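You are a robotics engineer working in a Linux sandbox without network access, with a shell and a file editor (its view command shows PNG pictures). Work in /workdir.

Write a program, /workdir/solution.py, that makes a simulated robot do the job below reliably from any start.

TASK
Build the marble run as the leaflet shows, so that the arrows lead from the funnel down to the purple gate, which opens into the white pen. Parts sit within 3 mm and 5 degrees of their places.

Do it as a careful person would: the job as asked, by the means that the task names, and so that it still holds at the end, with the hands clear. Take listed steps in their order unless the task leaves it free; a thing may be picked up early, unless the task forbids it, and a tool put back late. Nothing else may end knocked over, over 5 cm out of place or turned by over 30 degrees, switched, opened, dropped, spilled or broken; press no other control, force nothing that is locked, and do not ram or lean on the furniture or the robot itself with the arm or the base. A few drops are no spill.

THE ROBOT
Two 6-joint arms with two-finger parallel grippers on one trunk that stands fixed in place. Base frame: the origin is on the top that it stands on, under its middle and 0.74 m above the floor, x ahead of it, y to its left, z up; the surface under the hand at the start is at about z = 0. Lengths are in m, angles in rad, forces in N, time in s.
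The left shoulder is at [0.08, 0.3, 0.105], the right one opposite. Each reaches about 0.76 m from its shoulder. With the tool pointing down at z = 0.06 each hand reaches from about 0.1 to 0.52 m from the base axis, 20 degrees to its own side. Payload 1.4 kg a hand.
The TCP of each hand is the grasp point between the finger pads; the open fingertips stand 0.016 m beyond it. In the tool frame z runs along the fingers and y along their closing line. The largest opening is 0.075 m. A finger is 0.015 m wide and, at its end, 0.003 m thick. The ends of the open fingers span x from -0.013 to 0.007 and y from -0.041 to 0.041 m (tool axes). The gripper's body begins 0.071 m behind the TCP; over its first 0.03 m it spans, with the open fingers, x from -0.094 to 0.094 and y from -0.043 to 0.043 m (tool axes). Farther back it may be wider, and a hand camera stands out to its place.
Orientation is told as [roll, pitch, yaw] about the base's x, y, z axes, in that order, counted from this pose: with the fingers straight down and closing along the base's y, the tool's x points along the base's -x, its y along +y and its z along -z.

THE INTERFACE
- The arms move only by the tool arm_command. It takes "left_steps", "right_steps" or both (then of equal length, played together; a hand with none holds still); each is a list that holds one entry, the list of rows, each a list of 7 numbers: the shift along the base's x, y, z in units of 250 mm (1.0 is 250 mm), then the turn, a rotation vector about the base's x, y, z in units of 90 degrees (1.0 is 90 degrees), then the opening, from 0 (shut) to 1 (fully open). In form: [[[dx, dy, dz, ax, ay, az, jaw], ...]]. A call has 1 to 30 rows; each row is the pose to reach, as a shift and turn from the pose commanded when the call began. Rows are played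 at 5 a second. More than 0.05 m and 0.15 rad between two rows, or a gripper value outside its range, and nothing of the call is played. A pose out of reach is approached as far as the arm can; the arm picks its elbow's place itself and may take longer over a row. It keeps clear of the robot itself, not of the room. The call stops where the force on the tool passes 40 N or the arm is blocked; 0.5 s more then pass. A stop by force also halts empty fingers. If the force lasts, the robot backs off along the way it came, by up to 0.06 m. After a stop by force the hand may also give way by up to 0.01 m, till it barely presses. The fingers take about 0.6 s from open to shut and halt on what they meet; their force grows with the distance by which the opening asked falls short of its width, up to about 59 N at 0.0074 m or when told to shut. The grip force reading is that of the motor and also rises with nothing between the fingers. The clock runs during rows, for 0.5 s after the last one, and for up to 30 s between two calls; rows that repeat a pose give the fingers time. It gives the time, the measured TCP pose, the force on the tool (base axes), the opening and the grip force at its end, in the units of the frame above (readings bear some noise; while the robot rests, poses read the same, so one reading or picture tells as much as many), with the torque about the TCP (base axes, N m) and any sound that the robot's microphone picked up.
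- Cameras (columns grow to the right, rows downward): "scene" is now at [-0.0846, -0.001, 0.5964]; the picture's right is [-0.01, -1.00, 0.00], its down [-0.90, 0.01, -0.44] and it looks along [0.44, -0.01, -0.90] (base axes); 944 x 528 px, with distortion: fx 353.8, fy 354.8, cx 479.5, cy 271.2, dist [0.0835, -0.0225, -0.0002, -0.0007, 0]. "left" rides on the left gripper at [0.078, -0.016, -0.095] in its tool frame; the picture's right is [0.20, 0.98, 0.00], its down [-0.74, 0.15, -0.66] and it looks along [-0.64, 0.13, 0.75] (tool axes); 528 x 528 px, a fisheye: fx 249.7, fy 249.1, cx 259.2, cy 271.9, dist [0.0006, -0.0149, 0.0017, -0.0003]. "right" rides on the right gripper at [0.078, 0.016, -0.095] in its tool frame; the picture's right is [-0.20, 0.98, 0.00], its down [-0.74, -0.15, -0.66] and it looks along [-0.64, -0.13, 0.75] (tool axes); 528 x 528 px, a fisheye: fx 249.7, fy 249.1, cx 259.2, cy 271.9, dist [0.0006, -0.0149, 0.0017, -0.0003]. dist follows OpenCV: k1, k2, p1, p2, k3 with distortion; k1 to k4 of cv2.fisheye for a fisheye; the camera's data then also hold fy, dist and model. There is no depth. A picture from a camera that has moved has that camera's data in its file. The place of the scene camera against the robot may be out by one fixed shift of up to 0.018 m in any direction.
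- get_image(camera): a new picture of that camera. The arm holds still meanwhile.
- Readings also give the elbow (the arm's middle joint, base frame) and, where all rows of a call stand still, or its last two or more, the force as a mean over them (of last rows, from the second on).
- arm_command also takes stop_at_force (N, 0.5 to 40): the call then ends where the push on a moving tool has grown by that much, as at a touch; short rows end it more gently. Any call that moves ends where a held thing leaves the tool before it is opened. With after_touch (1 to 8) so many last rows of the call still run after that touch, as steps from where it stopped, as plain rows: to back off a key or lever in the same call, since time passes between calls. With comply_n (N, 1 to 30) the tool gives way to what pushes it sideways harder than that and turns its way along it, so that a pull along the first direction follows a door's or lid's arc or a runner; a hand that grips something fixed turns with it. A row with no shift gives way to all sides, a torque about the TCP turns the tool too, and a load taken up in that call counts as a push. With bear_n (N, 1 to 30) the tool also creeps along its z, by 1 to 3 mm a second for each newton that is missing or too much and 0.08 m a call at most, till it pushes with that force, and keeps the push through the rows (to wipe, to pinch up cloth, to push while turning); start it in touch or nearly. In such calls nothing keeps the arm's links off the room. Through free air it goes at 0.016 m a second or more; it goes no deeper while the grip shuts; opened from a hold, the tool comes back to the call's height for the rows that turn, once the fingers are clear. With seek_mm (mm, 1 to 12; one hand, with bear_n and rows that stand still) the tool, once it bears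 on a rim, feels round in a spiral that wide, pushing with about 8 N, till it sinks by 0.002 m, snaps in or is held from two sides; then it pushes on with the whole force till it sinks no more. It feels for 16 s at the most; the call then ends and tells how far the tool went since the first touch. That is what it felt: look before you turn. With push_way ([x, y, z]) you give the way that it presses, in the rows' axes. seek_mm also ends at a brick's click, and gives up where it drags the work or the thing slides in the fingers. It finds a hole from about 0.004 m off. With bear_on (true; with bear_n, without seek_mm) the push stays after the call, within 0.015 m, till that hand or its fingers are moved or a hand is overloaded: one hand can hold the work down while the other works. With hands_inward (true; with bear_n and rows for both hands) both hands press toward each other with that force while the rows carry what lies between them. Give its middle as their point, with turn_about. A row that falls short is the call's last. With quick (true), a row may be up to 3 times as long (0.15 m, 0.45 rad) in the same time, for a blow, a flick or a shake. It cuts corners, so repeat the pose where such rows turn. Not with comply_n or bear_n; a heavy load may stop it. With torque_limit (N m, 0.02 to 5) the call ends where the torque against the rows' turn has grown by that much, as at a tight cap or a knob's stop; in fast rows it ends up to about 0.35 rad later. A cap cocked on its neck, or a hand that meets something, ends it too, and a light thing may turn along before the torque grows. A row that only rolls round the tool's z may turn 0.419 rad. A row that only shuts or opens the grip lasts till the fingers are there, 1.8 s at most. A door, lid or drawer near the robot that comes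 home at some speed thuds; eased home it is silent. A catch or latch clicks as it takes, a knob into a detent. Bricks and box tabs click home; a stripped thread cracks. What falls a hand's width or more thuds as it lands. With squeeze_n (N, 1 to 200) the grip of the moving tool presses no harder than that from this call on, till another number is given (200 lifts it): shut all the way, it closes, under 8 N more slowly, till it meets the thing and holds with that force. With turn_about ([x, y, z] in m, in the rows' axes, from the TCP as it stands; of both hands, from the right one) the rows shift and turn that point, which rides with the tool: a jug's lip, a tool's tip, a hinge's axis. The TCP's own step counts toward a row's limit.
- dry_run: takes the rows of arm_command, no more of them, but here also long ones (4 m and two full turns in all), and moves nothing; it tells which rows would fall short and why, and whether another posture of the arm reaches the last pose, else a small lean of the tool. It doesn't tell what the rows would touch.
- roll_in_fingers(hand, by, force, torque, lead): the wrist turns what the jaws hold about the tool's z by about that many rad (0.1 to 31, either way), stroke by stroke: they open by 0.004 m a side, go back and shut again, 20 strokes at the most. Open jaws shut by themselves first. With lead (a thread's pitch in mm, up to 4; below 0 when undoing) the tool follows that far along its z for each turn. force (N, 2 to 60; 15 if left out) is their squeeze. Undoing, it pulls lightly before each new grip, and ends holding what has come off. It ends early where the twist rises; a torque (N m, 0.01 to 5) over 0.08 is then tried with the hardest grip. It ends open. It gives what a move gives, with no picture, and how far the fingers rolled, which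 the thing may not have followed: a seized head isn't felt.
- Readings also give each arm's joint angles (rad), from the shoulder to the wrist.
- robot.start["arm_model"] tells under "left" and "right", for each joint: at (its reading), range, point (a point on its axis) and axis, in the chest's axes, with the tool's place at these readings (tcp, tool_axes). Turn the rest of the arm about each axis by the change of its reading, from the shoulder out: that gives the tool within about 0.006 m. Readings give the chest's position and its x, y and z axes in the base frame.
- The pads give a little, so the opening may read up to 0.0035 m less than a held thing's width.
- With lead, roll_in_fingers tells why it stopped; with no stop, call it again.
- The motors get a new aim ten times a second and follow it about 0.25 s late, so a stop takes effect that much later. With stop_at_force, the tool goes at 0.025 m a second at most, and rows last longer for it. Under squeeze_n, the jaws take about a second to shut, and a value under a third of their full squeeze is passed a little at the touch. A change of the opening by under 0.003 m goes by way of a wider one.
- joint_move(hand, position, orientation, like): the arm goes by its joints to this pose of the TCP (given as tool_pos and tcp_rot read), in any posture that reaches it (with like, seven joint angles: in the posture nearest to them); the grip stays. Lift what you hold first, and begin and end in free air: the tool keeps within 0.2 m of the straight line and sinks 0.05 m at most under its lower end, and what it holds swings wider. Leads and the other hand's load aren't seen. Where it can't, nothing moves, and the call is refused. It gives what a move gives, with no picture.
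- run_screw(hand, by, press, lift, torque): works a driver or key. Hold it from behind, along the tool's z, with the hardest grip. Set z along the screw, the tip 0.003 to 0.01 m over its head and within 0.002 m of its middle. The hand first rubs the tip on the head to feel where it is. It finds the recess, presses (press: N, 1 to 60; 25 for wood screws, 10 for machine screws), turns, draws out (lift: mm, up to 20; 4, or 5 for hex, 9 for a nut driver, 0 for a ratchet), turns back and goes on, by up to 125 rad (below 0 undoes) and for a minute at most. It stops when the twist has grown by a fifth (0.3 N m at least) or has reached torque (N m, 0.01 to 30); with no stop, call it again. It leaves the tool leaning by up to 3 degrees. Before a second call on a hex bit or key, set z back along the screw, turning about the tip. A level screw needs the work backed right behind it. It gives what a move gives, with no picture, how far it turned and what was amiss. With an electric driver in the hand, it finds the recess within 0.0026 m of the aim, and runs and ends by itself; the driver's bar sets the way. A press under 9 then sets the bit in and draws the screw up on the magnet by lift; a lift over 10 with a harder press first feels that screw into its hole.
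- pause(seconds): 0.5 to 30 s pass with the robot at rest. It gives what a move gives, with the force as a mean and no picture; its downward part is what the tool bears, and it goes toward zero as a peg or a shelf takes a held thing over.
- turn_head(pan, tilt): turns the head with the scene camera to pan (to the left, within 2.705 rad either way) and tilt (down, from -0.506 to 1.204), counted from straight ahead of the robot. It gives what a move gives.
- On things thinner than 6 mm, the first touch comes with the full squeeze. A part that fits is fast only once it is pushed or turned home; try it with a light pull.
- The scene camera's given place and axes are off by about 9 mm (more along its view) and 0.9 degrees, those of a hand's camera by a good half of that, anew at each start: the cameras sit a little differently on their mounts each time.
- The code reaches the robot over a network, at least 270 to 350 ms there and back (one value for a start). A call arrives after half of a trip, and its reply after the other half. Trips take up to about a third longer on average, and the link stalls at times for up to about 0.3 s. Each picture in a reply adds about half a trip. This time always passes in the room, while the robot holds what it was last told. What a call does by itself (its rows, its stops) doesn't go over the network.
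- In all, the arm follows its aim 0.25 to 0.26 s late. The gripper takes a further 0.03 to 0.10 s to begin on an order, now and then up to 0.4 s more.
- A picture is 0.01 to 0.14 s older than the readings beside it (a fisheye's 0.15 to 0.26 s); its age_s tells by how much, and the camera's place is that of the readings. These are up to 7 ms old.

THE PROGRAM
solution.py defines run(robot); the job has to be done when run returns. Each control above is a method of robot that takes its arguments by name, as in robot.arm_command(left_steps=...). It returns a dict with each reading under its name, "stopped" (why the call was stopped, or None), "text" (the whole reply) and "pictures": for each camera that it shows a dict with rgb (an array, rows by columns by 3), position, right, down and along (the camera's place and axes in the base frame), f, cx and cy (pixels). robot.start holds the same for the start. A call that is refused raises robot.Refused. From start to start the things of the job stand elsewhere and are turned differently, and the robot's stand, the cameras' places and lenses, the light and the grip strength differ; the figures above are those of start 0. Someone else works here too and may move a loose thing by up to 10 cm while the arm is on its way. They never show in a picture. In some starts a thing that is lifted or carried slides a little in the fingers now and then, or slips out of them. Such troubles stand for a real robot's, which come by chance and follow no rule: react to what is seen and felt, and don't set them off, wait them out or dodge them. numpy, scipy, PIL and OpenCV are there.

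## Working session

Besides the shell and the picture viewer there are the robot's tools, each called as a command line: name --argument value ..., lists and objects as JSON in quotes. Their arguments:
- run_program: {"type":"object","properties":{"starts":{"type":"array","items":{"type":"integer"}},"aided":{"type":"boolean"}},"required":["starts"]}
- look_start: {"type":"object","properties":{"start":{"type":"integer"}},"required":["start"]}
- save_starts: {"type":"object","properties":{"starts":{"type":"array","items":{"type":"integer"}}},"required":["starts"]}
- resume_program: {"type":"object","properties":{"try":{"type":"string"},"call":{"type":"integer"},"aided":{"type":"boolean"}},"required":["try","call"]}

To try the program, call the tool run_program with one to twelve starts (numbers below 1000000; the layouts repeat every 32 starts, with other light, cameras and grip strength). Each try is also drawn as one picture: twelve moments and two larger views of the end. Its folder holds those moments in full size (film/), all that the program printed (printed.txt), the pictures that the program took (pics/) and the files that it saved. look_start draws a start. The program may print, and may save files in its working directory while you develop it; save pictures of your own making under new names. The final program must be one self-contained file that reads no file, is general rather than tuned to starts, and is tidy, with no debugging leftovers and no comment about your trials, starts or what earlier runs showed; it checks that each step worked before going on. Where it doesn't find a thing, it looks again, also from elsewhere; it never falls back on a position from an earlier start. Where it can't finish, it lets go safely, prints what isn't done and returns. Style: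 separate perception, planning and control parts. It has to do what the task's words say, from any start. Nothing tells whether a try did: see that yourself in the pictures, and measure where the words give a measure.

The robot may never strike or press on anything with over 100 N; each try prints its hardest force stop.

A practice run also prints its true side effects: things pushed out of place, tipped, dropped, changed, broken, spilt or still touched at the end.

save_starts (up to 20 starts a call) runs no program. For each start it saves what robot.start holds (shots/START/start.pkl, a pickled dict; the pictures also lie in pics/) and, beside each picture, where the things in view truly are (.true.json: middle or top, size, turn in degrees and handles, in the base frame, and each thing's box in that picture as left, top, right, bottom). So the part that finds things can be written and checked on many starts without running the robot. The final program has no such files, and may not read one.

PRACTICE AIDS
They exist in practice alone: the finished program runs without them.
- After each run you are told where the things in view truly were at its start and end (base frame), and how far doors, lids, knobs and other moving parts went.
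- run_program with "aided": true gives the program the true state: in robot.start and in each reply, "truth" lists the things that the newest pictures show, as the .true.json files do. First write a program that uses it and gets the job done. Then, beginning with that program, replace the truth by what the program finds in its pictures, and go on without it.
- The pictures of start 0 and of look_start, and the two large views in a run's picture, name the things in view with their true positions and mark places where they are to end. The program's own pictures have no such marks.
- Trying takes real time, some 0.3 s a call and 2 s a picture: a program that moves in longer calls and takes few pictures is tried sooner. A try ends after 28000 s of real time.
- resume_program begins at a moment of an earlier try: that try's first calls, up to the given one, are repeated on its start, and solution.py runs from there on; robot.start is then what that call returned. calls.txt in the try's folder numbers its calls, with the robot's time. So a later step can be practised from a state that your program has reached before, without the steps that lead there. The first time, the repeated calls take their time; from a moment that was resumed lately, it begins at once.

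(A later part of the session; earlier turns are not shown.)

```bash
cd /workdir; awk '$1>=55 && $1<=100' /tmp/t141.txt | cut -c1-200; echo ======; awk '$1>=50 && $1<=62' /tmp/t142.txt | cut -c1-200;  awk '$1>=110 && $1<=150' /tmp/t142.txt | cut -c1-200
```

```text
55   look lower_on/seat tub:0.73/181 boa:0.92/158
56 r relax/let_go 2 P [443.6 -14.   49.5] F [-2. -1. -1.] q [0.62, 0.7, -0.4, -0.62, 0.01, -0.04] w42.8  
57 r set_opening/back_off 1 P [443.6 -14.   49.5] F [-2. -0. -0.] q [0.62, 0.7, -0.41, -0.62, 0.01, -0.03] w74.0  
58 r back_off/let_go 6 P [426.8 -27.  100.7] F [ 1.  1. -3.] q [0.62, 0.61, -0.47, -0.46, 0.02, -0.03] w74.0  
59   look check_seat/seat tub:0.85/162 boa:0.93/183
60 r park/park_both 23 P [ 303.8 -296.7  596. ] F [-0.  2. -4.] q [-0.0, -0.36, -0.65, -0.75, -0.0, 0.0] w74.0  
61   scene 17 
61 MOVE right gate [167.3 173.2  -0. ] -> gate on C in storey 1 tilt 30 cost 0.8
62 r take/perform 27 P [194.7 149.2  81.4] F [-2. -3. -2.] q [1.17, 0.68, -0.51, -0.34, 0.5, 1.14] w74.0  
63   look take/perform gat:0.95/158 red:0.89/239
64 r take/perform 2 P [192.6 151.5  82.1] F [3. 3. 0.] q [1.18, 0.68, -0.51, -0.34, 0.5, 1.14] w74.0  
65 r grip/take 6 P [169.  171.2  33.5] F [ 0. -0.  2.] q [1.24, 0.72, -0.39, -0.55, 0.49, 1.07] w74.0  
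66 r grip/take 2 P [168.7 171.5  31.7] F [ 1. -0.  1.] q [1.24, 0.73, -0.39, -0.55, 0.49, 1.07] w74.0  
67 r set_opening/grip 1 P [168.7 171.7  30.4] F [1. 1. 2.] q [1.24, 0.73, -0.38, -0.56, 0.49, 1.06] w42.9  
68 r take/perform 5 P [168.6 169.9  82.1] F [-2. -4. -2.] q [1.24, 0.73, -0.59, -0.34, 0.49, 1.07] w42.9  
69   look check_load/take gat:0.72/184 red:0.92/263
70 r bring/seat 10 P [318.8  40.3  82.8] F [ 4.  4. -0.] q [0.82, 0.43, -0.1, -0.63, 0.38, 0.76] w42.9  
71   look check_load/bring gat:0.46/172 boa:0.92/201
71 SETBACK the gate is not in the fingers as it should be
74 r bring/put_down 9 P [201.9 151.6  87.3] F [ 1.  2. -0.] q [1.19, 0.36, 0.04, -1.02, 0.25, 0.23] w42.9  
75   look check_load/bring gat:0.46/176 red:0.91/126
76 r put_down/unload 5 P [199.7 152.5  40.4] F [ 0. -3.  1.] q [1.21, 0.44, 0.1, -1.12, 0.22, 0.23] w42.9  
77 r put_down/unload 5 P [198.6 150.8  30.5] F [1. 2. 4.] q [1.21, 0.46, 0.11, -1.13, 0.22, 0.23] w42.9  
78 r relax/let_go 2 P [198.8 151.2  30.9] F [0. 0. 0.] q [1.21, 0.46, 0.11, -1.13, 0.22, 0.23] w42.9  
79 r set_opening/back_off 1 P [198.7 151.2  30.9] F [ 1. -0. -0.] q [1.21, 0.46, 0.11, -1.13, 0.22, 0.23] w74.9  
80 r back_off/let_go 5 P [200.2 118.4  80.3] F [1. 2. 0.] q [1.17, 0.3, 0.13, -0.98, 0.24, 0.26] w74.9  
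81   look put_down/unload gat:0.89/161 red:0.92/162
82 r park/park_both 26 P [ 303.9 -293.1  596.2] F [ 1.  2. -2.] q [0.01, -0.36, -0.65, -0.75, -0.01, 0.0] w74.9  
85   scene 17 
85 MOVE left gate [198.7 153.4   0. ] -> gate on C in storey 1 tilt 10 cost 1.0
86 l take/perform 22 P [200.3 163.7  89.8] F [-0.  0.  1.] q [-0.81, -0.27, 0.6, -0.46, -0.16, -0.72] w73.8  
87   look take/perform gat:0.91/166 red:0.95/204
88 l grip/take 6 P [197.5 154.4  30.8] F [1. 1. 1.] q [-0.85, -0.19, 0.78, -0.72, -0.16, -0.69] w73.8  
89 l set_opening/grip 1 P [197.3 154.4  30.6] F [0. 0. 1.] q [-0.84, -0.19, 0.78, -0.72, -0.16, -0.69] w43.1  
90 l take/perform 5 P [196.9 155.4  83.3] F [-0. -1. -2.] q [-0.84, -0.25, 0.61, -0.48, -0.16, -0.69] w43.1  
91   look check_load/take gat:0.86/179 red:0.97/123
92 l bring/seat 8 P [319.4  42.6  85.1] F [-3.  2. -1.] q [-0.79, 0.39, -0.08, -0.44, -0.15, -0.63] w43.1  
93   look check_load/bring gat:0.85/179 boa:0.97/233
94 l lower_on/seat 4 P [319.4  43.   71. ] F [ 0. -1.  1.] q [-0.79, 0.4, -0.04, -0.49, -0.15, -0.63] w43.1  
95   look check_load/lower_on gat:0.84/180 boa:0.87/224
96 l lower_on/seat 9 P [320.4  43.1  54.9] F [ 0. -0.  1.] q [-0.79, 0.41, 0.01, -0.55, -0.15, -0.63] w43.1  
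97 l lower_on/seat 4 P [320.1  43.   51.3] F [-0.  0.  7.] q [-0.79, 0.42, 0.02, -0.56, -0.15, -0.62] w43.1  
98 l relax/lower_on 2 P [320.2  42.9  51.8] F [-0. -1.  0.] q [-0.79, 0.41, 0.02, -0.56, -0.15, -0.63] w43.2  
99   look lower_on/seat gat:0.80/179 boa:0.92/201
100 l relax/let_go 2 P [320.3  42.8  51.9] F [-0.  1.  0.] q [-0.79, 0.41, 0.02, -0.56, -0.15, -0.62] w43.2  
======
50 r set_opening/back_off 1 P [367.3 -93.3  47.1] F [-1. -1. -1.] q [0.59, 0.26, 0.26, -0.85, 0.02, -0.08] w73.5  
51 r back_off/let_go 5 P [ 349.5 -105.2  100.7] F [-1. -1. -3.] q [0.59, 0.15, 0.18, -0.65, 0.02, -0.08] w73.5  
52   look check_seat/seat tub:0.88/156 boa:0.76/203
53 r park/park_both 20 P [ 312.6 -304.7  593.1] F [0. 0. 4.] q [-0.01, -0.36, -0.64, -0.76, 0.01, -0.01] w73.5  
54   scene 17 
54 MOVE right gate [ 177.2 -293.8   -0. ] -> [ 240. -340.    0.] tilt -10 cost 6.9
55 r take/perform 22 P [ 184.9 -284.6   89.8] F [ 1. -1.  1.] q [0.43, -0.3, 0.68, -0.22, -0.07, 0.49] w73.5  
56   look take/perform gat:0.90/150 yel:1.00/15
57 SETBACK the right arm stopped short: out of reach
57 r grip/take 6 P [ 177.4 -291.7   36.6] F [0. 0. 1.] q [0.41, -0.27, 0.88, -0.44, -0.08, 0.51] w73.5  ["right hand out of reach, approached as far as the arm can: row 5 (row 5: the arm would meet th
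60 r back_off/withdraw 5 P [ 182.3 -285.9   91.3] F [-2. -2. -2.] q [0.43, -0.29, 0.68, -0.2, -0.08, 0.49] w73.5  
61 r park/park_both 22 P [ 309.4 -305.1  595.2] F [-1. -1. -2.] q [-0.02, -0.35, -0.67, -0.73, 0.02, -0.0] w73.5  
110   look look_at/inspect gat:0.79/159 boa:0.98/161
110   look inspect/check_seat gat:0.80/161 boa:0.98/158
111 r look_at/inspect 16 P [296.   18.  104.2] F [-1. -1. -0.] q [0.75, 0.46, -0.21, -0.25, 0.2, -1.59] w73.8  
112   look look_at/inspect gat:0.92/167 boa:0.94/217
112   look inspect/check_seat gat:0.92/166 boa:0.94/216
113 r park/park_both 22 P [ 314.4 -303.2  590.7] F [ 0. -0. -2.] q [-0.0, -0.35, -0.66, -0.73, -0.0, -0.01] w73.8  
114   scene 17 
115 r look_at/inspect 22 P [ 296.7 -514.6   85.5] F [-1. -0.  1.] q [-0.74, 0.35, -0.01, -0.34, -0.01, -0.1] w73.8  
116   look look_at/inspect blu:0.99/314 fun:0.81/171
116   look inspect/find_heading blu:0.98/312 fun:0.83/171
117 r park/park_both 22 P [ 313.8 -303.2  593.8] F [-0. -0. -5.] q [-0.01, -0.35, -0.67, -0.74, 0.02, -0.01] w73.8  
118   scene 17 
118 MOVE right tube [159. 159.  -0.] -> tube on A in storey 2 tilt 20 cost 0.1
119 r take/perform 27 P [165.2 138.9  86.2] F [1. 1. 0.] q [1.33, 0.55, -0.33, -0.54, 0.19, 0.41] w73.8  
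120   look take/perform tub:0.89/154 red:0.96/167
121 r grip/take 6 P [160.1 157.   29.5] F [ 1. -1.  1.] q [1.35, 0.65, -0.27, -0.71, 0.19, 0.39] w73.8  
122 r set_opening/grip 1 P [160.3 157.1  27.9] F [ 0. -3.  0.] q [1.35, 0.65, -0.26, -0.71, 0.19, 0.39] w42.4  
123 r take/perform 5 P [160.3 156.4  76.6] F [-0. -0. -1.] q [1.35, 0.64, -0.45, -0.51, 0.19, 0.4] w42.4  
124   look check_load/take tub:0.50/173 red:0.93/232
124 SETBACK the tube is not in the fingers as it should be
127 r bring/put_down 4 P [197.9 136.   82.6] F [-2. -4. -2.] q [1.27, 0.72, -0.61, -0.33, 0.09, 0.23] w42.4  
128   look check_load/bring tub:0.76/169 gat:0.94/32
129 r put_down/unload 5 P [200.4 135.8  29.3] F [1. 4. 0.] q [1.26, 0.63, -0.24, -0.7, 0.12, 0.23] w42.4  
130 r put_down/unload 2 P [200.5 136.6  30.3] F [ 1.  2. -0.] q [1.25, 0.63, -0.24, -0.71, 0.13, 0.23] w42.4  
131 r put_down/unload 4 P [199.8 137.4  27.7] F [0. 2. 6.] q [1.26, 0.63, -0.23, -0.72, 0.13, 0.23] w42.4  
132 r relax/let_go 2 P [199.7 137.6  28.1] F [1. 0. 1.] q [1.26, 0.63, -0.23, -0.72, 0.13, 0.23] w42.4  
133 r set_opening/back_off 1 P [199.7 137.6  28.1] F [1. 2. 1.] q [1.26, 0.63, -0.23, -0.72, 0.13, 0.23] w73.6  
134 r back_off/let_go 6 P [199.6 116.5  80.2] F [ 0.  0. -2.] q [1.24, 0.54, -0.29, -0.55, 0.14, 0.24] w73.6  
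135   look put_down/unload tub:0.92/157 gat:0.89/70
136 r park/park_both 26 P [ 312.1 -300.9  593.7] F [ 0.  2. -6.] q [0.0, -0.36, -0.65, -0.75, 0.0, 0.0] w73.6  
139   scene 17 
139 MOVE right tube [200.7 139.3  -0. ] -> tube on A in storey 2 tilt 20 cost 0.0
140 r take/perform 26 P [198.2 117.8  87.1] F [0. 1. 1.] q [1.26, 0.48, -0.23, -0.62, 0.05, -0.02] w73.6  
141   look take/perform tub:0.92/153 gat:0.93/96
142 r take/perform 2 P [195.3 117.7  84.4] F [1. 1. 2.] q [1.26, 0.49, -0.23, -0.62, 0.05, -0.02] w73.6  
143 r grip/take 6 P [200.7 137.9  30.6] F [ 1. -1.  1.] q [1.27, 0.6, -0.18, -0.78, 0.05, -0.02] w73.6  
144 r grip/take 2 P [200.5 137.7  27.2] F [ 1. -1.  0.] q [1.27, 0.6, -0.17, -0.79, 0.05, -0.03] w73.6  
145 r set_opening/grip 1 P [200.3 137.6  26. ] F [2. 1. 2.] q [1.27, 0.6, -0.17, -0.79, 0.04, -0.03] w42.8  
146 r take/perform 5 P [200.1 135.6  74.8] F [-0.  0. -2.] q [1.26, 0.59, -0.35, -0.58, 0.05, -0.02] w42.8  
147   look check_load/take tub:0.81/173 gat:0.96/46
148 r bring/seat 14 P [365.8 -93.8 118.2] F [ 1. -0.  0.] q [0.59, 0.22, 0.02, -0.57, 0.01, -0.08] w42.8  
149   look check_load/bring tub:0.71/165 tub:0.86/124
150 r lower_on/seat 5 P [365.6 -93.7 102.5] F [ 0. -0.  1.] q [0.6, 0.22, 0.08, -0.64, 0.02, -0.08] w42.8  
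```

```bash
cd /workdir/dev; ls /workdir/runs | tail -15; sed -n 1,60p t5.py; cat tile.py
```

```text
030_start128
030_start129
030_start130
030_start131
031_start138
031_start139
031_start140
031_start141
031_start142
031_start143
031_start144
031_start145
031_start146
031_start147
031_start148
"""t5.py RUN lo hi: timeline of arm moves, looks and setbacks"""
from replay import *
if os.environ.get("X"): exec(open("/workdir/dev/"+os.environ["X"]).read())
import builtins
run,lo,hi=sys.argv[1],int(sys.argv[2]),int(sys.argv[3]);D='-d' in sys.argv
r=Fake(run);job=Job(r);w=job.world;play=Arm._play
def who(): 
    f=[];k=2
    while len(f)<2:
        n=sys._getframe(k).f_code.co_name;k+=1
        if n not in('follow','straight','reach','look','p2','fit2','travel'): f.append(n)
        if n=='run': break
    return '/'.join(f)
def p2(self,aims):
    try: play(self,aims)
    finally:
        if r.i>=lo and r.i<=hi and '-l' not in sys.argv:
            h=self.hand;o=self.readings
            print(r.i,h.name[0],who(),len(aims),'P',h.pose[:3,3]/MM,'F',np.round(o[h.name+'_force']),'q',h.joints.round(2).tolist() if '-q' in sys.argv else '','w%.1f'%(h.width/MM),o['stopped'] or '',[l[:200] for l in o['text'].split('\n') if any(x in l for x in('sound','heard','reach','meet','thud'))] or '')
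    if r.i>hi: raise End
Arm._play=p2
fit=World.fit
def fit2(self,s):
    if r.i>hi: raise End
    fit(self,s)
    if r.i>=lo:
        cam=[k for k,v in w.cameras.items() if v is s.camera][0]
        if cam!='scene':
            near=sorted([t for t in s.shown if s.shown[t]>0],key=lambda t:length(t.pose[:3,3]-s.camera.parent.pose[:3,3]))[:2]
            e={t:(d,y) for t,d,y in errors(w,r.truth,near)}
            print(r.i,'  look',who(),' '.join(f"{t.kind.name[:3]}:{s.support[t]:.2f}/{s.shown[t]}"+(f"{e[t][0]}{e[t][1]:.0f}" if t in e else '') for t in near))
        else: print(r.i,'  scene',len(w.things),' '.join(f"{t.kind.name[:3]}:{s.support[t]:.2f}/{s.shown[t]}" for t in s.shown if s.support[t]<.5 and s.shown[t]>5))
        if D: cv2.imwrite(f'/workdir/v/r{r.i}.jpg',draw(w,s,2))
    return s
World.fit=fit2
nm=Planner.next_move
def nm2(self,slots):
    m=nm(self,slots)
    if r.i>=lo and m: print(r.i,'MOVE',m.hand.name,m.thing.kind.name,m.thing.pose[:3,3]/MM,'->',m.slot or (None if m.goal is None else m.goal[:3,3]/MM),'tilt %.0f cost %.1f'%(np.arctan2(m.grasp[2,0],m.grasp[2,2])/DEG,m.cost))
    return m
Planner.next_move=nm2
si=Setback.__init__
def si2(self,*a): si(self,*a);builtins.print(r.i,'SETBACK',*a)
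Setback.__init__=si2
_p=print
def print(*a,**k):
    if not str(a[0]).startswith('Setback'): _p(*a,**k)
np.set_printoptions(precision=1)
try: job.run()
except End as e: print('end',e)
import sys,cv2,numpy as np
# tile.py size cols n...
size,cols=int(sys.argv[1]),int(sys.argv[2]);ims=[]
for n in sys.argv[3:]:
    c=n.endswith('c');n=n.rstrip('c');im=cv2.imread(n if '/' in n else f'/workdir/v/r{n}.jpg');h,w=im.shape[:2]
    if '/pics/' in n and h==w: im=im[::-1,::-1]
    if c: im=im[h//5:h*4//5,w//5:w*4//5]
    im=cv2.resize(im,(size,size*h//w),interpolation=cv2.INTER_AREA if size<im.shape[1] else cv2.INTER_CUBIC);cv2.putText(im,n.split('/')[-1],(4,18),0,.6,(0,255,255),2);ims.append(im)
H=max(i.shape[0] for i in ims);ims=[np.pad(i,((0,H-i.shape[0]),(0,0),(0,0))) for i in ims]
while len(ims)%cols: ims.append(ims[0]*0)
cv2.imwrite('/workdir/v/a.jpg',np.vstack([np.hstack(ims[i:i+cols]) for i in range(0,len(ims),cols)]))
```

```bash
cd /workdir/dev/src; cat 36_world.py
```

```text
# ======================================================================================
# Perception: one Kalman filter over the arms' errors, the cameras' mounts and the things
# ======================================================================================

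TABLE_X = (-0.03, 0.72)


def spread(shift, turn):
    """Six standard deviations, from mm and degrees (one number or three each)."""
    return np.r_[np.ones(3) * shift * MM, np.ones(3) * turn * DEG]


IN_HAND = spread((1.5, 0.3, 1.5), (0.7, 2.0, 0.7))  # of a held part, in the hand's axes, after a grip or a carry
NUDGE = spread((1.5, 1.5, 0), (0, 0, 1.0))          # of a loose thing, between two visits


class Belief:
    """A Gaussian belief over blocks of six numbers."""

    def __init__(self):
        self.mean, self.cov = np.zeros(0), np.zeros((0, 0))

    def add(self, sigma):
        block = slice(len(self.mean), len(self.mean) + 6)
        self.mean, self.cov = np.pad(self.mean, (0, 6)), np.pad(self.cov, (0, 6))
        self.blur(block, sigma)
        return block

    def blur(self, block, sigma, axes=np.eye(3)):
        root = np.kron(np.eye(2), axes) * sigma
        self.cov[block, block] += root @ root.T

    def tie(self, block, rows):
        """Lets a new block's error follow the others: by rows times theirs."""
        mix = np.eye(len(self.mean))
        mix[block] += rows
        self.cov = mix @ self.cov @ mix.T

    def fade(self, block, keep, sigma):
        """Keeps only a share of what is known of a block whose spread, unobserved, is sigma."""
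        self.mean[block] *= keep
        self.cov[block] *= keep
        self.cov[:, block] *= keep
        self.blur(block, sigma * np.sqrt(1 - keep ** 2))


class Node:
    """An estimated pose: an anchor in the parent's axes (or the base frame), and a step from it."""

    def __init__(self, belief, parent, anchor, sigma):
        self.belief, self.parent, self.anchor = belief, parent, anchor
        self.block = belief.add(sigma)

    def attach(self, parent, anchor, sigma):
        self.parent, self.anchor = parent, anchor
        self.belief.fade(self.block, 0.0, sigma)

    def blur(self, sigma, axes=np.eye(3)):
        """Adds doubt along the parent's axes, or along other axes given in those."""
        self.belief.blur(self.block, sigma, axes)

    @property
    def doubt(self):
        return np.sqrt(np.abs(np.diag(self.belief.cov)[self.block]))

    @property
    def local(self):
        return stepped(self.anchor, self.belief.mean[self.block])

    @property
    def pose(self):
        return self.parent.pose @ self.local if self.parent else self.local

    def twists(self):
        """How the pose moves (the origin's velocity, then the turn) with each number of the belief."""
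        twists = self.parent.twists() if self.parent else np.zeros((6, len(self.belief.mean)))
        axes = self.parent.pose[:3, :3] if self.parent else np.eye(3)
        twists[:, self.block] = np.block([[axes, np.cross(self.pose[:3, 3], axes.T).T], [0 * axes, axes]])
        return twists


class Thing(Node):
    """A thing on the table (no parent), in a hand or seated on the board."""
    ON_TABLE = spread((8, 8, 0), (0, 0, 4))
    ASKEW = spread((0, 0, 2), (3, 3, 3))  # more, if it does not simply stand there

    def __init__(self, belief, kind, pose, camera):
        super().__init__(belief, None, pose, self.ON_TABLE)
        self.kind = kind
        self.heading_known = not kind.headings
        self.stance_known = True  # whether it stands, leans or lies
        self.votes = np.zeros(len(kind.headings))  # for each turn from its present heading
        twists, ray = camera.twists(), pose[:3, 3] - camera.pose[:3, 3]
        moves = twists[:3] + np.cross(twists[3:].T, pose[:3, 3]).T
        belief.tie(self.block, np.r_[moves - np.outer(ray / ray[2], moves[2]), UP[:, None] * twists[3:]])
        self.blur(self.ASKEW * (pose[2, 3] > MM))

    @property
    def middle(self):
        return self.kind.middle(self.pose)

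    @property
    def fallen(self):
        return self.kind.lies(self.pose)


class Hand:
    """Where a hand truly is for its joint readings."""
    DRIFT = np.array([2.0, 3.0, 3.0, 3.0, 3.0, 2.0]) * 1e-3  # joint errors that change with posture

    def __init__(self, belief, name, read_pose, camera_pose):
        self.belief, self.name = belief, name
        self.foot = Node(belief, None, frame(place=ARM_FOOT[name]), spread((8, 4, 4), (0.5, 1.0, 0.1)))
        self.offset = belief.add(np.array([0.7, 0.8, 1.0, 2.2, 2.0, 2.5]) * DEG)
        self.drift = belief.add(self.DRIFT)
        self.camera = Node(belief, self, inverse(read_pose) @ camera_pose, spread(4, 0.25))
        self.joints, self.slack, self.width = self.read_joints(read_pose), np.zeros(6), FULL_OPENING

    def read_joints(self, read_pose):
        return solve_joints(shifted(read_pose, -ARM_FOOT[self.name]))

    def read_pose(self, joints):
        return shifted(link_poses(joints)[..., -1, :, :], ARM_FOOT[self.name])

    def moved_to(self, read_pose):
        change = self.read_joints(read_pose) - self.joints
        if np.isfinite(change).all():
            self.joints = self.joints + change
            self.slack = np.clip(self.slack - change, -BACKLASH, BACKLASH)
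            self.belief.fade(self.drift, np.exp(-0.01 - length(change) / 1.5), self.DRIFT)

    @property
    def error(self):
        return self.belief.mean[self.offset] + self.belief.mean[self.drift] + self.slack

    def links(self, joints):
        """True poses of the joints and the hand at some readings."""
        return self.foot.pose @ link_poses(joints + self.error)

    def solve(self, poses):
        """The readings at which the hand truly has these poses."""
        return solve_joints(inverse(self.foot.pose) @ poses) - self.error

    @property
    def pose(self):
        return self.links(self.joints)[-1]

    def twists(self):
        twists = self.foot.twists()
        twists[:, self.offset] = twists[:, self.drift] = joint_twists(self.links(self.joints))
        return twists

    def gripper(self):
        """Shapes and poses of the two fingers, then of the body."""
        pose = self.pose
        return [(FINGERS[side], pose @ upright(0, side * self.width / 2)) for side in (1, -1)] + [(GRIPPER_BODY, pose)]

    def balls(self, joints, opening, load=None):
        """Balls (..., n, 4) that cover the arm, then the hand, its fingers and its load."""
        links = self.links(joints)
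        camera = np.r_[carry(self.camera.local, CAMERA_BALL[None, :3])[0], CAMERA_BALL[3]]
        own = [HAND_BALLS, [camera], finger_balls(opening)]
        if load:
            skin = load.kind.shape.points
            own.append(np.pad(carry(load.local, skin[::len(skin) // 45]), ((0, 0), (0, 1))))
        own = np.concatenate(own)
        centres = np.concatenate([carry(links[..., joint, :, :], np.array([place])) for joint, place, _ in ARM_BALLS]
                                 + [carry(links[..., -1, :, :], own[:, :3])], -2)
        radii = np.r_[[radius for _, _, radius in ARM_BALLS], own[:, 3]]
        return np.concatenate([centres, np.broadcast_to(radii[:, None], centres.shape[:-1] + (1,))], -1)

    def screens(self, camera):
        """Balls that may hide things from a camera; its own gripper is drawn exactly and so left out."""
        balls, links = self.balls(self.joints, self.width), self.links(self.joints)
        upper_arm = np.linspace(self.foot.pose[:3, 3] - 0.05 * UP, links[2, :3, 3], 10)
        return np.r_[np.c_[upper_arm, np.full(10, 0.05)], balls[:len(ARM_BALLS)] if camera is self.camera else balls]


@dataclass
class Sight:
    """A picture after it has been fitted."""
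    picture: Picture
    camera: Node
    shown: dict = field(default_factory=dict)    # thing: number of outline points in view
    support: dict = field(default_factory=dict)  # thing: share of them that lie on an edge

    def confirms(self, thing):
        return self.shown.get(thing, 0) >= 12 and self.support[thing] >= 0.5

    def denies(self, thing):
        return self.shown.get(thing, 0) >= 25 and self.support[thing] < 0.35


class World:
    """All that is known of the robot and the table."""
    EDGE_SIGMA = 0.6      # pixels
    EDGES_PER_BODY = 25   # neighbouring edge points err alike, so more than these add nothing
    HEADING_MARGIN = 22   # lead in the votes that settles a heading

    def __init__(self, start):
        self.belief = Belief()
        self.hands = {name: Hand(self.belief, name, tool_pose(start, name), Picture(start["pictures"][name]).pose)
                      for name in HANDS}
        self.head = Node(self.belief, None, np.eye(4), spread(8, 0.2))
        self.cameras = {name: hand.camera for name, hand in self.hands.items()}
        self.cameras["scene"] = Node(self.belief, self.head, np.eye(4), spread(5, 0.5))
        self.whites = {}
        self.things = []
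        self.slots = [Slot(PARTS[name], storey, pegs) for storey, step in enumerate(DESIGN) for name, pegs in step]
        self.mirages = []  # kind and place of what a close look did not bear out
        self.lost = {}     # kind: where such a part was when it went missing
        self.table_y = (-0.35, 0.35)

    def all_of(self, kind):
        return [thing for thing in self.things if thing.kind is kind]

    def loose_parts(self):
        return [thing for thing in self.things if thing.kind in PARTS.values() and thing.parent is None]

    @property
    def board(self):
        return self.all_of(BOARD)[0]

    def tower(self):
        return [thing for thing in self.things if self.board in (thing, thing.parent)]

    def taken(self):
        """The room that all known things take."""
        return Room([(thing.kind.blocks, thing.pose) for thing in self.things])

    def forget(self, thing):
        self.things.remove(thing)
        self.lost[thing.kind] = thing.pose[:3, 3]
        for slot in self.slots:
            if slot.part is thing:
                slot.part = None

    def open_slots(self):
        """The unfilled slots of the lowest storey that has any."""
        empty = [slot for slot in self.slots if slot.part is None]
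        return [slot for slot in empty if slot.storey == empty[0].storey]

    def place_of(self, slot):
        return self.board.pose @ slot.on_board

    def seat_of(self, slot):
        """The pose in which a part sits on the spigots below its slot, as they really stand."""
        pose = self.place_of(slot)
        if slot.storey == 0:
            return pose
        below = [next(other for other in self.slots if other.storey == slot.storey - 1 and peg in other.pegs)
                 for peg in slot.pegs]
        spigots = np.array([other.spigot(peg) for peg, other in zip(slot.pegs, below)])
        run = spigots[-1] - spigots[0]
        return upright(*spigots.mean(0), np.arctan2(run[1], run[0]) if len(spigots) > 1 else yaw_of(pose))

    def gap_under(self, thing, slot):
        """How far a part's higher socket is from sitting down fully in a slot."""
        sockets = np.array([[x, 0, 0] for x in thing.kind.sockets])
        return (carry(thing.pose, sockets) - carry(self.seat_of(slot), sockets))[:, 2].max()

    def settled(self, thing, slot):
        """The pose of a part that sits fully on its spigots; on a single one it may have any turn."""
        seat = self.seat_of(slot)
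        return seat if len(slot.pegs) == 2 else upright(*seat[:3, 3], yaw_of(thing.pose))

    def bodies(self, camera, but=None):
        """Shapes and poses, in a camera's axes, of the things and then of the camera's own gripper."""
        bodies = [(thing.kind.shape, thing.pose) for thing in self.things if thing is not but]
        bodies += camera.parent.gripper() if isinstance(camera.parent, Hand) else []
        view = inverse(camera.pose)
        return [(shape, view @ pose) for shape, pose in bodies]

    def screened(self, camera, points):
        """Whether an arm stands between a camera and points given in its axes."""
        balls = np.concatenate([hand.screens(camera) for hand in self.hands.values()])
        centres = carry(inverse(camera.pose), balls[:, :3])
        along = unit(points) @ centres.T
        return ((length(centres) ** 2 - along ** 2 < (balls[:, 3] + 5 * MM) ** 2)
                & (along > balls[:, 3]) & (along < length(points)[:, None])).any(1)

    def take_in(self, name, data):
        """Starts a sight from a camera's new picture."""
        picture, camera = Picture(data), self.cameras[name]
        if name in self.hands:
            self.hands[name].moved_to(picture.pose @ inverse(camera.anchor))
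        else:
            self.head.anchor = picture.pose
            self.head.blur(spread(0.7, 0.07))
        table = np.array(list(itertools.product(np.arange(0, 0.7, 0.015), np.arange(*self.table_y, 0.015), [0])))
        points = carry(inverse(camera.pose), table)
        points = points[picture.shows(points)]
        points = points[cast(self.bodies(camera), unit(points))[0] > length(points)]
        white = table_grey(picture.sample(picture.project(points))) if len(points) >= 20 else None
        if white is not None:
            self.whites[name] = white
        picture.balance(self.whites.get(name, np.full(3, 150.0)))
        return Sight(picture, camera)

    def fit(self, sight):
        """Corrects the belief so that the outlines of things and fingers lie on the picture's edges."""
        picture, camera, belief = sight.picture, sight.camera, self.belief
        movers = self.things + [camera.parent] * 2 * isinstance(camera.parent, Hand)
        wanted = [i for i, mover in enumerate(movers) if getattr(mover, "kind", None) not in (LEAFLET, DISH)]
        values, vectors = np.linalg.eigh(belief.cov)
        root = (vectors * np.sqrt(np.abs(values)))[:, values > 1e-14]
        camera_twists = camera.twists()
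        twists = np.array([(mover.twists() - camera_twists) @ root for mover in movers])
        prior, step = belief.mean.copy(), self._first_guess(sight, twists)
        for shrink in 0.6 ** np.arange(8):
            belief.mean = prior + root @ step
            bodies = self.bodies(camera)
            borders = outline(picture, bodies, wanted)
            points = borders.seen_from([pose for _, pose in bodies])
            unsure = np.array([not getattr(mover, "heading_known", True) for mover in movers])
            keep = ~self.screened(camera, points) & ~(unsure[borders.body] & np.isin(borders.inner, INK))
            borders, points = borders[keep], points[keep]
            if not len(borders):
                belief.mean = prior
                return sight
            pull = np.einsum("ni,nij->nj", borders.normal, picture.slopes(points)) @ camera.pose[:3, :3].T
            wrenches = np.c_[pull, np.cross(carry(camera.pose, points), pull)]
            rows = np.einsum("ni,nij->nj", wrenches, twists[borders.body])
            spans = np.maximum(3, shrink * np.clip(3 + 2.5 * length(rows), 6, 24))
            offsets, quality = find_edges(picture, borders, picture.project(points), spans)
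            counts = np.bincount(borders.body, minlength=len(movers))
            trust = (quality * np.minimum(1, self.EDGES_PER_BODY / counts[borders.body])
                     * np.where(borders.inner == COLOUR["brown"], 0.15, 1) / (self.EDGE_SIGMA * spans / 3) ** 2)
            offsets = offsets + rows @ step
            for width in (1.0, 0.7, 0.5, 0.4, 0.33):
                weights = trust / (1 + ((offsets - rows @ step) / (width * spans)) ** 2) ** 2
                certainty = np.eye(len(step)) + rows.T @ (rows * weights[:, None])
                step = np.linalg.solve(certainty, rows.T @ (weights * offsets))
            if spans.max() <= 3:
                break
        belief.mean, belief.cov = prior + root @ step, root @ np.linalg.solve(certainty, root.T)
        on_edge = ramp(quality, 0, 2 * ANY_EDGE) * (np.abs(offsets - rows @ step) < 1.5)
        plain = ~np.isin(borders.inner, INK)
        for index, thing in enumerate(self.things):
            own = (borders.body == index) & plain
            sight.shown[thing], sight.support[thing] = own.sum(), on_edge[own].sum() / max(own.sum(), 1)
        return sight

    def _first_guess(self, sight, twists):
        """Where the camera may be far off, a step of the belief that puts the things on their colours."""
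        picture, pose = sight.picture, sight.camera.pose
        standing = [i for i, thing in enumerate(self.things) if thing.kind.probes and thing.parent is None]
        if not standing:
            return np.zeros(twists.shape[2])
        common = twists[standing].mean(0)
        hand = self.bodies(sight.camera)[len(self.things):]
        probes, doubt = [], 0.0
        for thing in (self.things[i] for i in standing if self.things[i].kind is not LEAFLET):
            for colour, points in thing.kind.probes.items():
                points = carry(thing.pose, MM * np.array(points, float))
                seen = carry(inverse(pose), points)
                points = points[picture.shows(seen, 20) & np.isinf(cast(hand, unit(seen))[0])]
                if len(points):
                    moves = common[:3] + np.cross(common[3:].T, points[:, None]).swapaxes(1, 2)
                    probes.append((colour, points, moves))
                    doubt = max(doubt, np.linalg.norm(moves[0]) * picture.focal[0] / length(points[0] - pose[:3, 3]))
        if doubt < 10:
            return np.zeros(twists.shape[2])
        basis = np.linalg.svd(common, full_matrices=False)[2]
        random, middle, width = np.random.default_rng(0), np.zeros(6), 1.2 * np.eye(6)
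        for softness in (9, 6, 4, 3, 2):
            trials = middle + random.normal(size=(500, 6)) @ width
            score = -0.3 * (trials ** 2).sum(1)
            for colour, points, moves in probes:
                moved = carry(inverse(pose), points + np.einsum("nij,tj->tni", moves @ basis.T, trials))
                layer = cv2.GaussianBlur(picture.colour_map(colour), (0, 0), softness)
                score += picture.sample(picture.project(moved), layer).sum(1)
            best = trials[np.argsort(-score)[:40]]
            middle, width = best.mean(0), 1.3 * np.linalg.cholesky(np.cov(best.T) + 1e-4 * np.eye(6)).T
        return middle @ basis

    def _seeds(self, sight, kind, taken):
        """Rough poses at which the picture may show a kind; one that went missing may lie, or be on the board."""
        margin, eye = kind.shape.reach + 20 * MM, sight.camera.pose[:3, 3]
        overhead = Overhead(sight.picture, inverse(sight.camera.pose),
                            *((low - margin, high + margin) for low, high in (TABLE_X, self.table_y)))

        def usable(seeds):
            seeds = [seed for seed in seeds
                     if TABLE_X[0] < seed[0, 3] < TABLE_X[1] and self.table_y[0] < seed[1, 3] < self.table_y[1]]
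            if kind in self.lost:
                raised = [shifted(seed, (eye - seed[:3, 3]) * BOARD_TOP / eye[2]) for seed in seeds]
                deck = Room([(BOARD.blocks[:1], board.pose) for board in self.all_of(BOARD)])
                seeds = [high if deck.gaps(high[None, :3, 3])[0] < MM else low for low, high in zip(seeds, raised)]
            return list(itertools.islice((seed for seed in seeds if not taken.holds(kind, seed)), 16))

        seeds = usable(colour_seeds(overhead, kind) if kind.probes else rim_seeds(overhead, 27.5 * MM, 42 * MM))
        if kind not in self.lost:
            return seeds
        blobs = seeds[:3] if kind.probes else sorted(
            usable(pale_seeds(overhead)), key=lambda seed: length(seed[:3, 3] - self.lost[kind]))[:5]
        return seeds + [blob @ fall for blob in blobs for fall in kind.falls]

    def search(self, sight, kind):
        """Poses of things of a kind that the picture shows and that are not known yet, the best first."""
        if kind is LEAFLET:
            return self._seeds(sight, kind, Room())[:1]
        taken, view, trials, found = self.taken(), self.view(sight), [], []
        for seed in self._seeds(sight, kind, taken):
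            lying = kind.lies(seed)
            score, pose, _ = view.polish(kind, seed, turns=3 if lying else 1)
            disproved = self.disproved(kind, kind.middle(pose), 12 * MM)
            trials.append((score - 0.15 * disproved - 0.05 * lying, pose))
        remoteness = 0.15 * sight.picture.fisheye  # in a hand's picture, what is far shows too little of itself
        trials.sort(key=lambda trial: remoteness * np.log(length((view.base @ trial[1])[:3, 3])) - trial[0])
        for score, pose in trials:
            if score > 0.45 and not taken.holds(kind, pose):
                found.append(pose)
                taken.add(kind.blocks, pose)
        return found

    def disproved(self, kind, point, within):
        """How often a part of that kind was looked for in vain near a point."""
        return sum(seen is kind and length(place - point) < within for seen, place in self.mirages)

    def missing(self):
        return EXPECTED - Counter(thing.kind for thing in self.things)

    def complete(self, sight):
        """Adds those of the missing things that the picture clearly shows."""
        known = len(self.things)
        for kind, count in self.missing().items():
            for pose in self.search(sight, kind)[:count]:
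                self.things.append(Thing(self.belief, kind, pose, sight.camera))
                self.things[-1].stance_known = kind not in self.lost
        if len(self.things) > known:
            self.fit(sight)
            self.things[known:] = [thing for thing in self.things[known:]
                                   if thing.kind in (LEAFLET, DISH) or sight.support.get(thing, 0) >= 0.55]

    def _lookalike(self, sight, kind, points):
        """For points in the camera's axes: how far off a known thing is that way, and if it has the kind's colour."""
        depth, colour, owner = cast(self.bodies(sight.camera), unit(points))
        gaudy = [index for index, thing in enumerate(self.things) if thing.kind in (LEAFLET, DISH)]
        return depth, (colour == COLOUR[kind.colour]) | np.isin(owner, gaudy)

    def traces(self, sight, kind):
        """Strength and place of each patch of a part's colour that no known thing accounts for."""
        picture, view = sight.picture, inverse(sight.camera.pose)
        overhead, eye = Overhead(picture, view, TABLE_X, self.table_y), sight.camera.pose[:3, 3]
        cells = np.stack(np.broadcast_arrays(overhead.xs[:, None], overhead.ys, 20 * MM), -1)
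        depth, alike = (values.reshape(cells.shape[:2])
                        for values in self._lookalike(sight, kind, carry(view, cells.reshape(-1, 3))))
        tinted = picture.colour_map(kind.colour) * ramp(picture.rgb.max(-1), 0.2, 0.6)
        patches = cv2.blur(overhead.sample(tinted, 20 * MM) * ~ndimage.binary_dilation(alike), (7, 7))
        return [(patches[i, j], eye + unit(cells[i, j] - eye) * min(length(cells[i, j] - eye), depth[i, j] - 20 * MM))
                for i, j in overhead.peaks(patches, 0.2)]

    def note(self, sight, quarry):
        """Passes a sight on to the search for a part that is not among the known things."""
        def blind(points):
            depth, alike = self._lookalike(sight, quarry.kind, points)
            return alike | (depth < length(points)) | self.screened(sight.camera, points)

        quarry.add(self.view(sight), blind)

    def adopt(self, sight, kind, pose):
        """Adds a part at a pose that may be any at all, if the picture bears it out."""
        thing = Thing(self.belief, kind, pose, sight.camera)
        thing.blur(spread(1.5, 2.0))
        self.things.append(thing)
        if not self.fit(sight).confirms(thing):
            self.things.pop()
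        return thing in self.things

    def view(self, sight, but=None):
        return View(sight.picture, inverse(sight.camera.pose), self.bodies(sight.camera, but))

    def follow_board(self, sight):
        """Moves the board, with all that is on it, to where the picture shows it, if it has been shifted."""
        board, trials = self.board, []
        anchor = board.anchor
        for x, y in itertools.product(np.roll(np.arange(-5, 6), -5) * 24 * MM, repeat=2):
            board.anchor = shifted(anchor, (x, y, 0))
            trials.append(self.view(sight, board).polish(BOARD, board.pose, turns=3))
        board.anchor = anchor
        score, pose, _ = max(trials, key=lambda trial: trial[0])
        if score > trials[0][2] + 0.2:
            board.attach(None, pose, Thing.ON_TABLE)
            self.fit(sight)

    def follow_slide(self, sight, thing):
        """Moves a held part along the finger pads to where the picture shows it, if it has slid there."""
        hand, view = thing.parent, self.view(sight, thing)
        pads = frame(hand.pose[:3, :3] @ axis_turn(0, np.pi / 2), carry(hand.pose, -PAD * UP[None])[0])
        trials = []
        for pivot in np.array([0, -18, 18, -36, 36]) * DEG:
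            swung = pads @ upright(0, 0, 0, pivot) @ inverse(pads) @ thing.pose
            trials.append(view.polish(thing.kind, swung, pads[:3, :3], turns=4))
            if trials[0][0] > 0.5:
                break
        score, pose, _ = max(trials, key=lambda trial: trial[0])
        if score > trials[0][2] + 0.12:
            thing.attach(hand, inverse(hand.pose) @ pose, IN_HAND)

    def judge_heading(self, sight, thing, least=0.0):
        """Turns a chute or the gate to the heading that suits the looks at it best, and notes if that is sure.

        Turns under least are left out.
        """
        kind, camera = thing.kind, sight.camera
        scores = arrow_scores if len(kind.sockets) == 2 else spout_scores
        thing.votes += scores(sight.picture, kind, inverse(camera.pose) @ thing.pose, self.bodies(camera, thing))
        turns, best = np.array(kind.headings), thing.votes.argmax()
        margin = thing.votes[best] - thing.votes[np.abs(wrap(turns - turns[best])) > 35 * DEG].max()
        if thing.votes[best] > thing.votes[0] + 3 and abs(wrap(turns[best])) > least:
            thing.anchor = frame(thing.anchor[:3, :3] @ axis_turn(2, turns[best]), thing.anchor[:3, 3])
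            thing.votes = np.roll(thing.votes, -best)
            thing.blur(spread(0, (0, 0, 6)))
        thing.heading_known = margin > self.HEADING_MARGIN
```

```bash
cd /workdir/dev; (SRC=src_run31 python3 t5.py 031_start138 84 100 -d -l > /tmp/a.txt; for n in 86 90 92 94 97 100; do cp ../v/r$n.jpg ../v/a138_$n.jpg; done; cat /tmp/a.txt); python3 tile.py 600 3 86c 90c 92c 94c 97c 100c
```

```text
Traceback (most recent call last):
  File "/workdir/dev/t5.py", line 6, in <module>
    r=Fake(run);job=Job(r);w=job.world;play=Arm._play
  File "/workdir/dev/replay.py", line 13, in __init__
    s.d,s.L=load(run);s.i=0;s.files=sorted((f for f in glob.glob(s.d+'/pics/*.png') if '/000_' not in f),key=lambda f:int(f.split('/')[-1].split('_')[0]))
            ~~~~^^^^^
  File "/workdir/dev/replay.py", line 5, in load
    a=str(run).split('_');d=glob.glob(f'/workdir/runs/{int(a[0]):03d}_'+('start'+a[1] if a[1:] else '*'))[0];f=open(d+'/log.pkl','rb');L=[]
                            ~~~~~~~~~~~~~~~~~~~~~~~~~~~~~~~~~~~~~~~~~~~~~~~~~~~~~~~~~~~~~~~~~~~~~~~~~~~~~^^^
IndexError: list index out of range
cp: cannot stat '../v/r86.jpg': No such file or directory
cp: cannot stat '../v/r90.jpg': No such file or directory
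cp: cannot stat '../v/r100.jpg': No such file or directory
[ WARN:0@0.008] global loadsave.cpp:275 findDecoder imread_('/workdir/v/r86.jpg'): can't open/read file: check file path/integrity
Traceback (most recent call last):
  File "/workdir/dev/tile.py", line 5, in <module>
    c=n.endswith('c');n=n.rstrip('c');im=cv2.imread(n if '/' in n else f'/workdir/v/r{n}.jpg');h,w=im.shape[:2]
                                                                                                   ^^^^^^^^
AttributeError: 'NoneType' object has no attribute 'shape'
```

View /workdir/v/a.jpg

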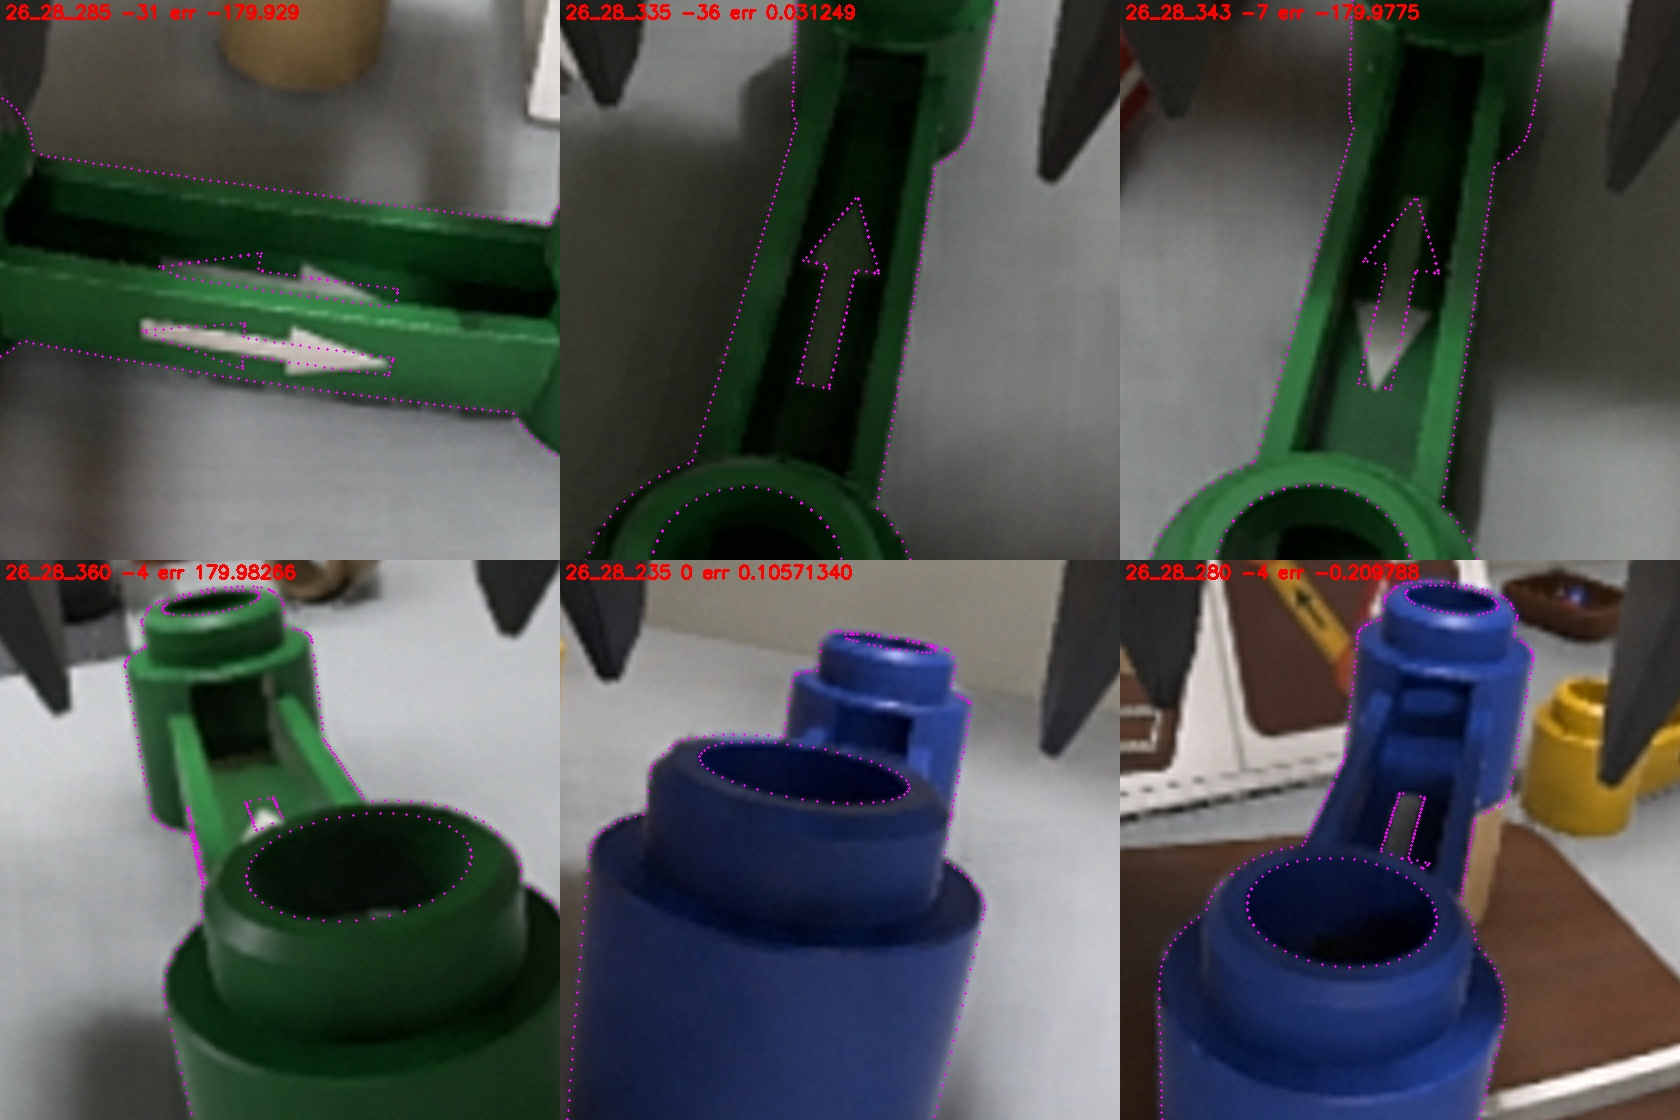

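```bash
cd /workdir/dev; (SRC=src_run31 python3 t5.py 31_138 84 100 -d -l > /tmp/a.txt; cat /tmp/a.txt); python3 tile.py 600 3 86c 90c 92c 94c 97c 100c
```

```text
86   look take/perform gat:0.90/152 tub:0.94/85
90   look check_load/take gat:0.51/166 tub:0.98/26
92   look check_load/bring gat:0.59/167 boa:0.94/223
94   look check_load/lower_on gat:0.59/167 boa:0.66/167
97   look lower_on/seat gat:0.64/170 boa:0.75/165
100   look check_load/lower_on gat:0.61/178 boa:0.70/175
end 
```

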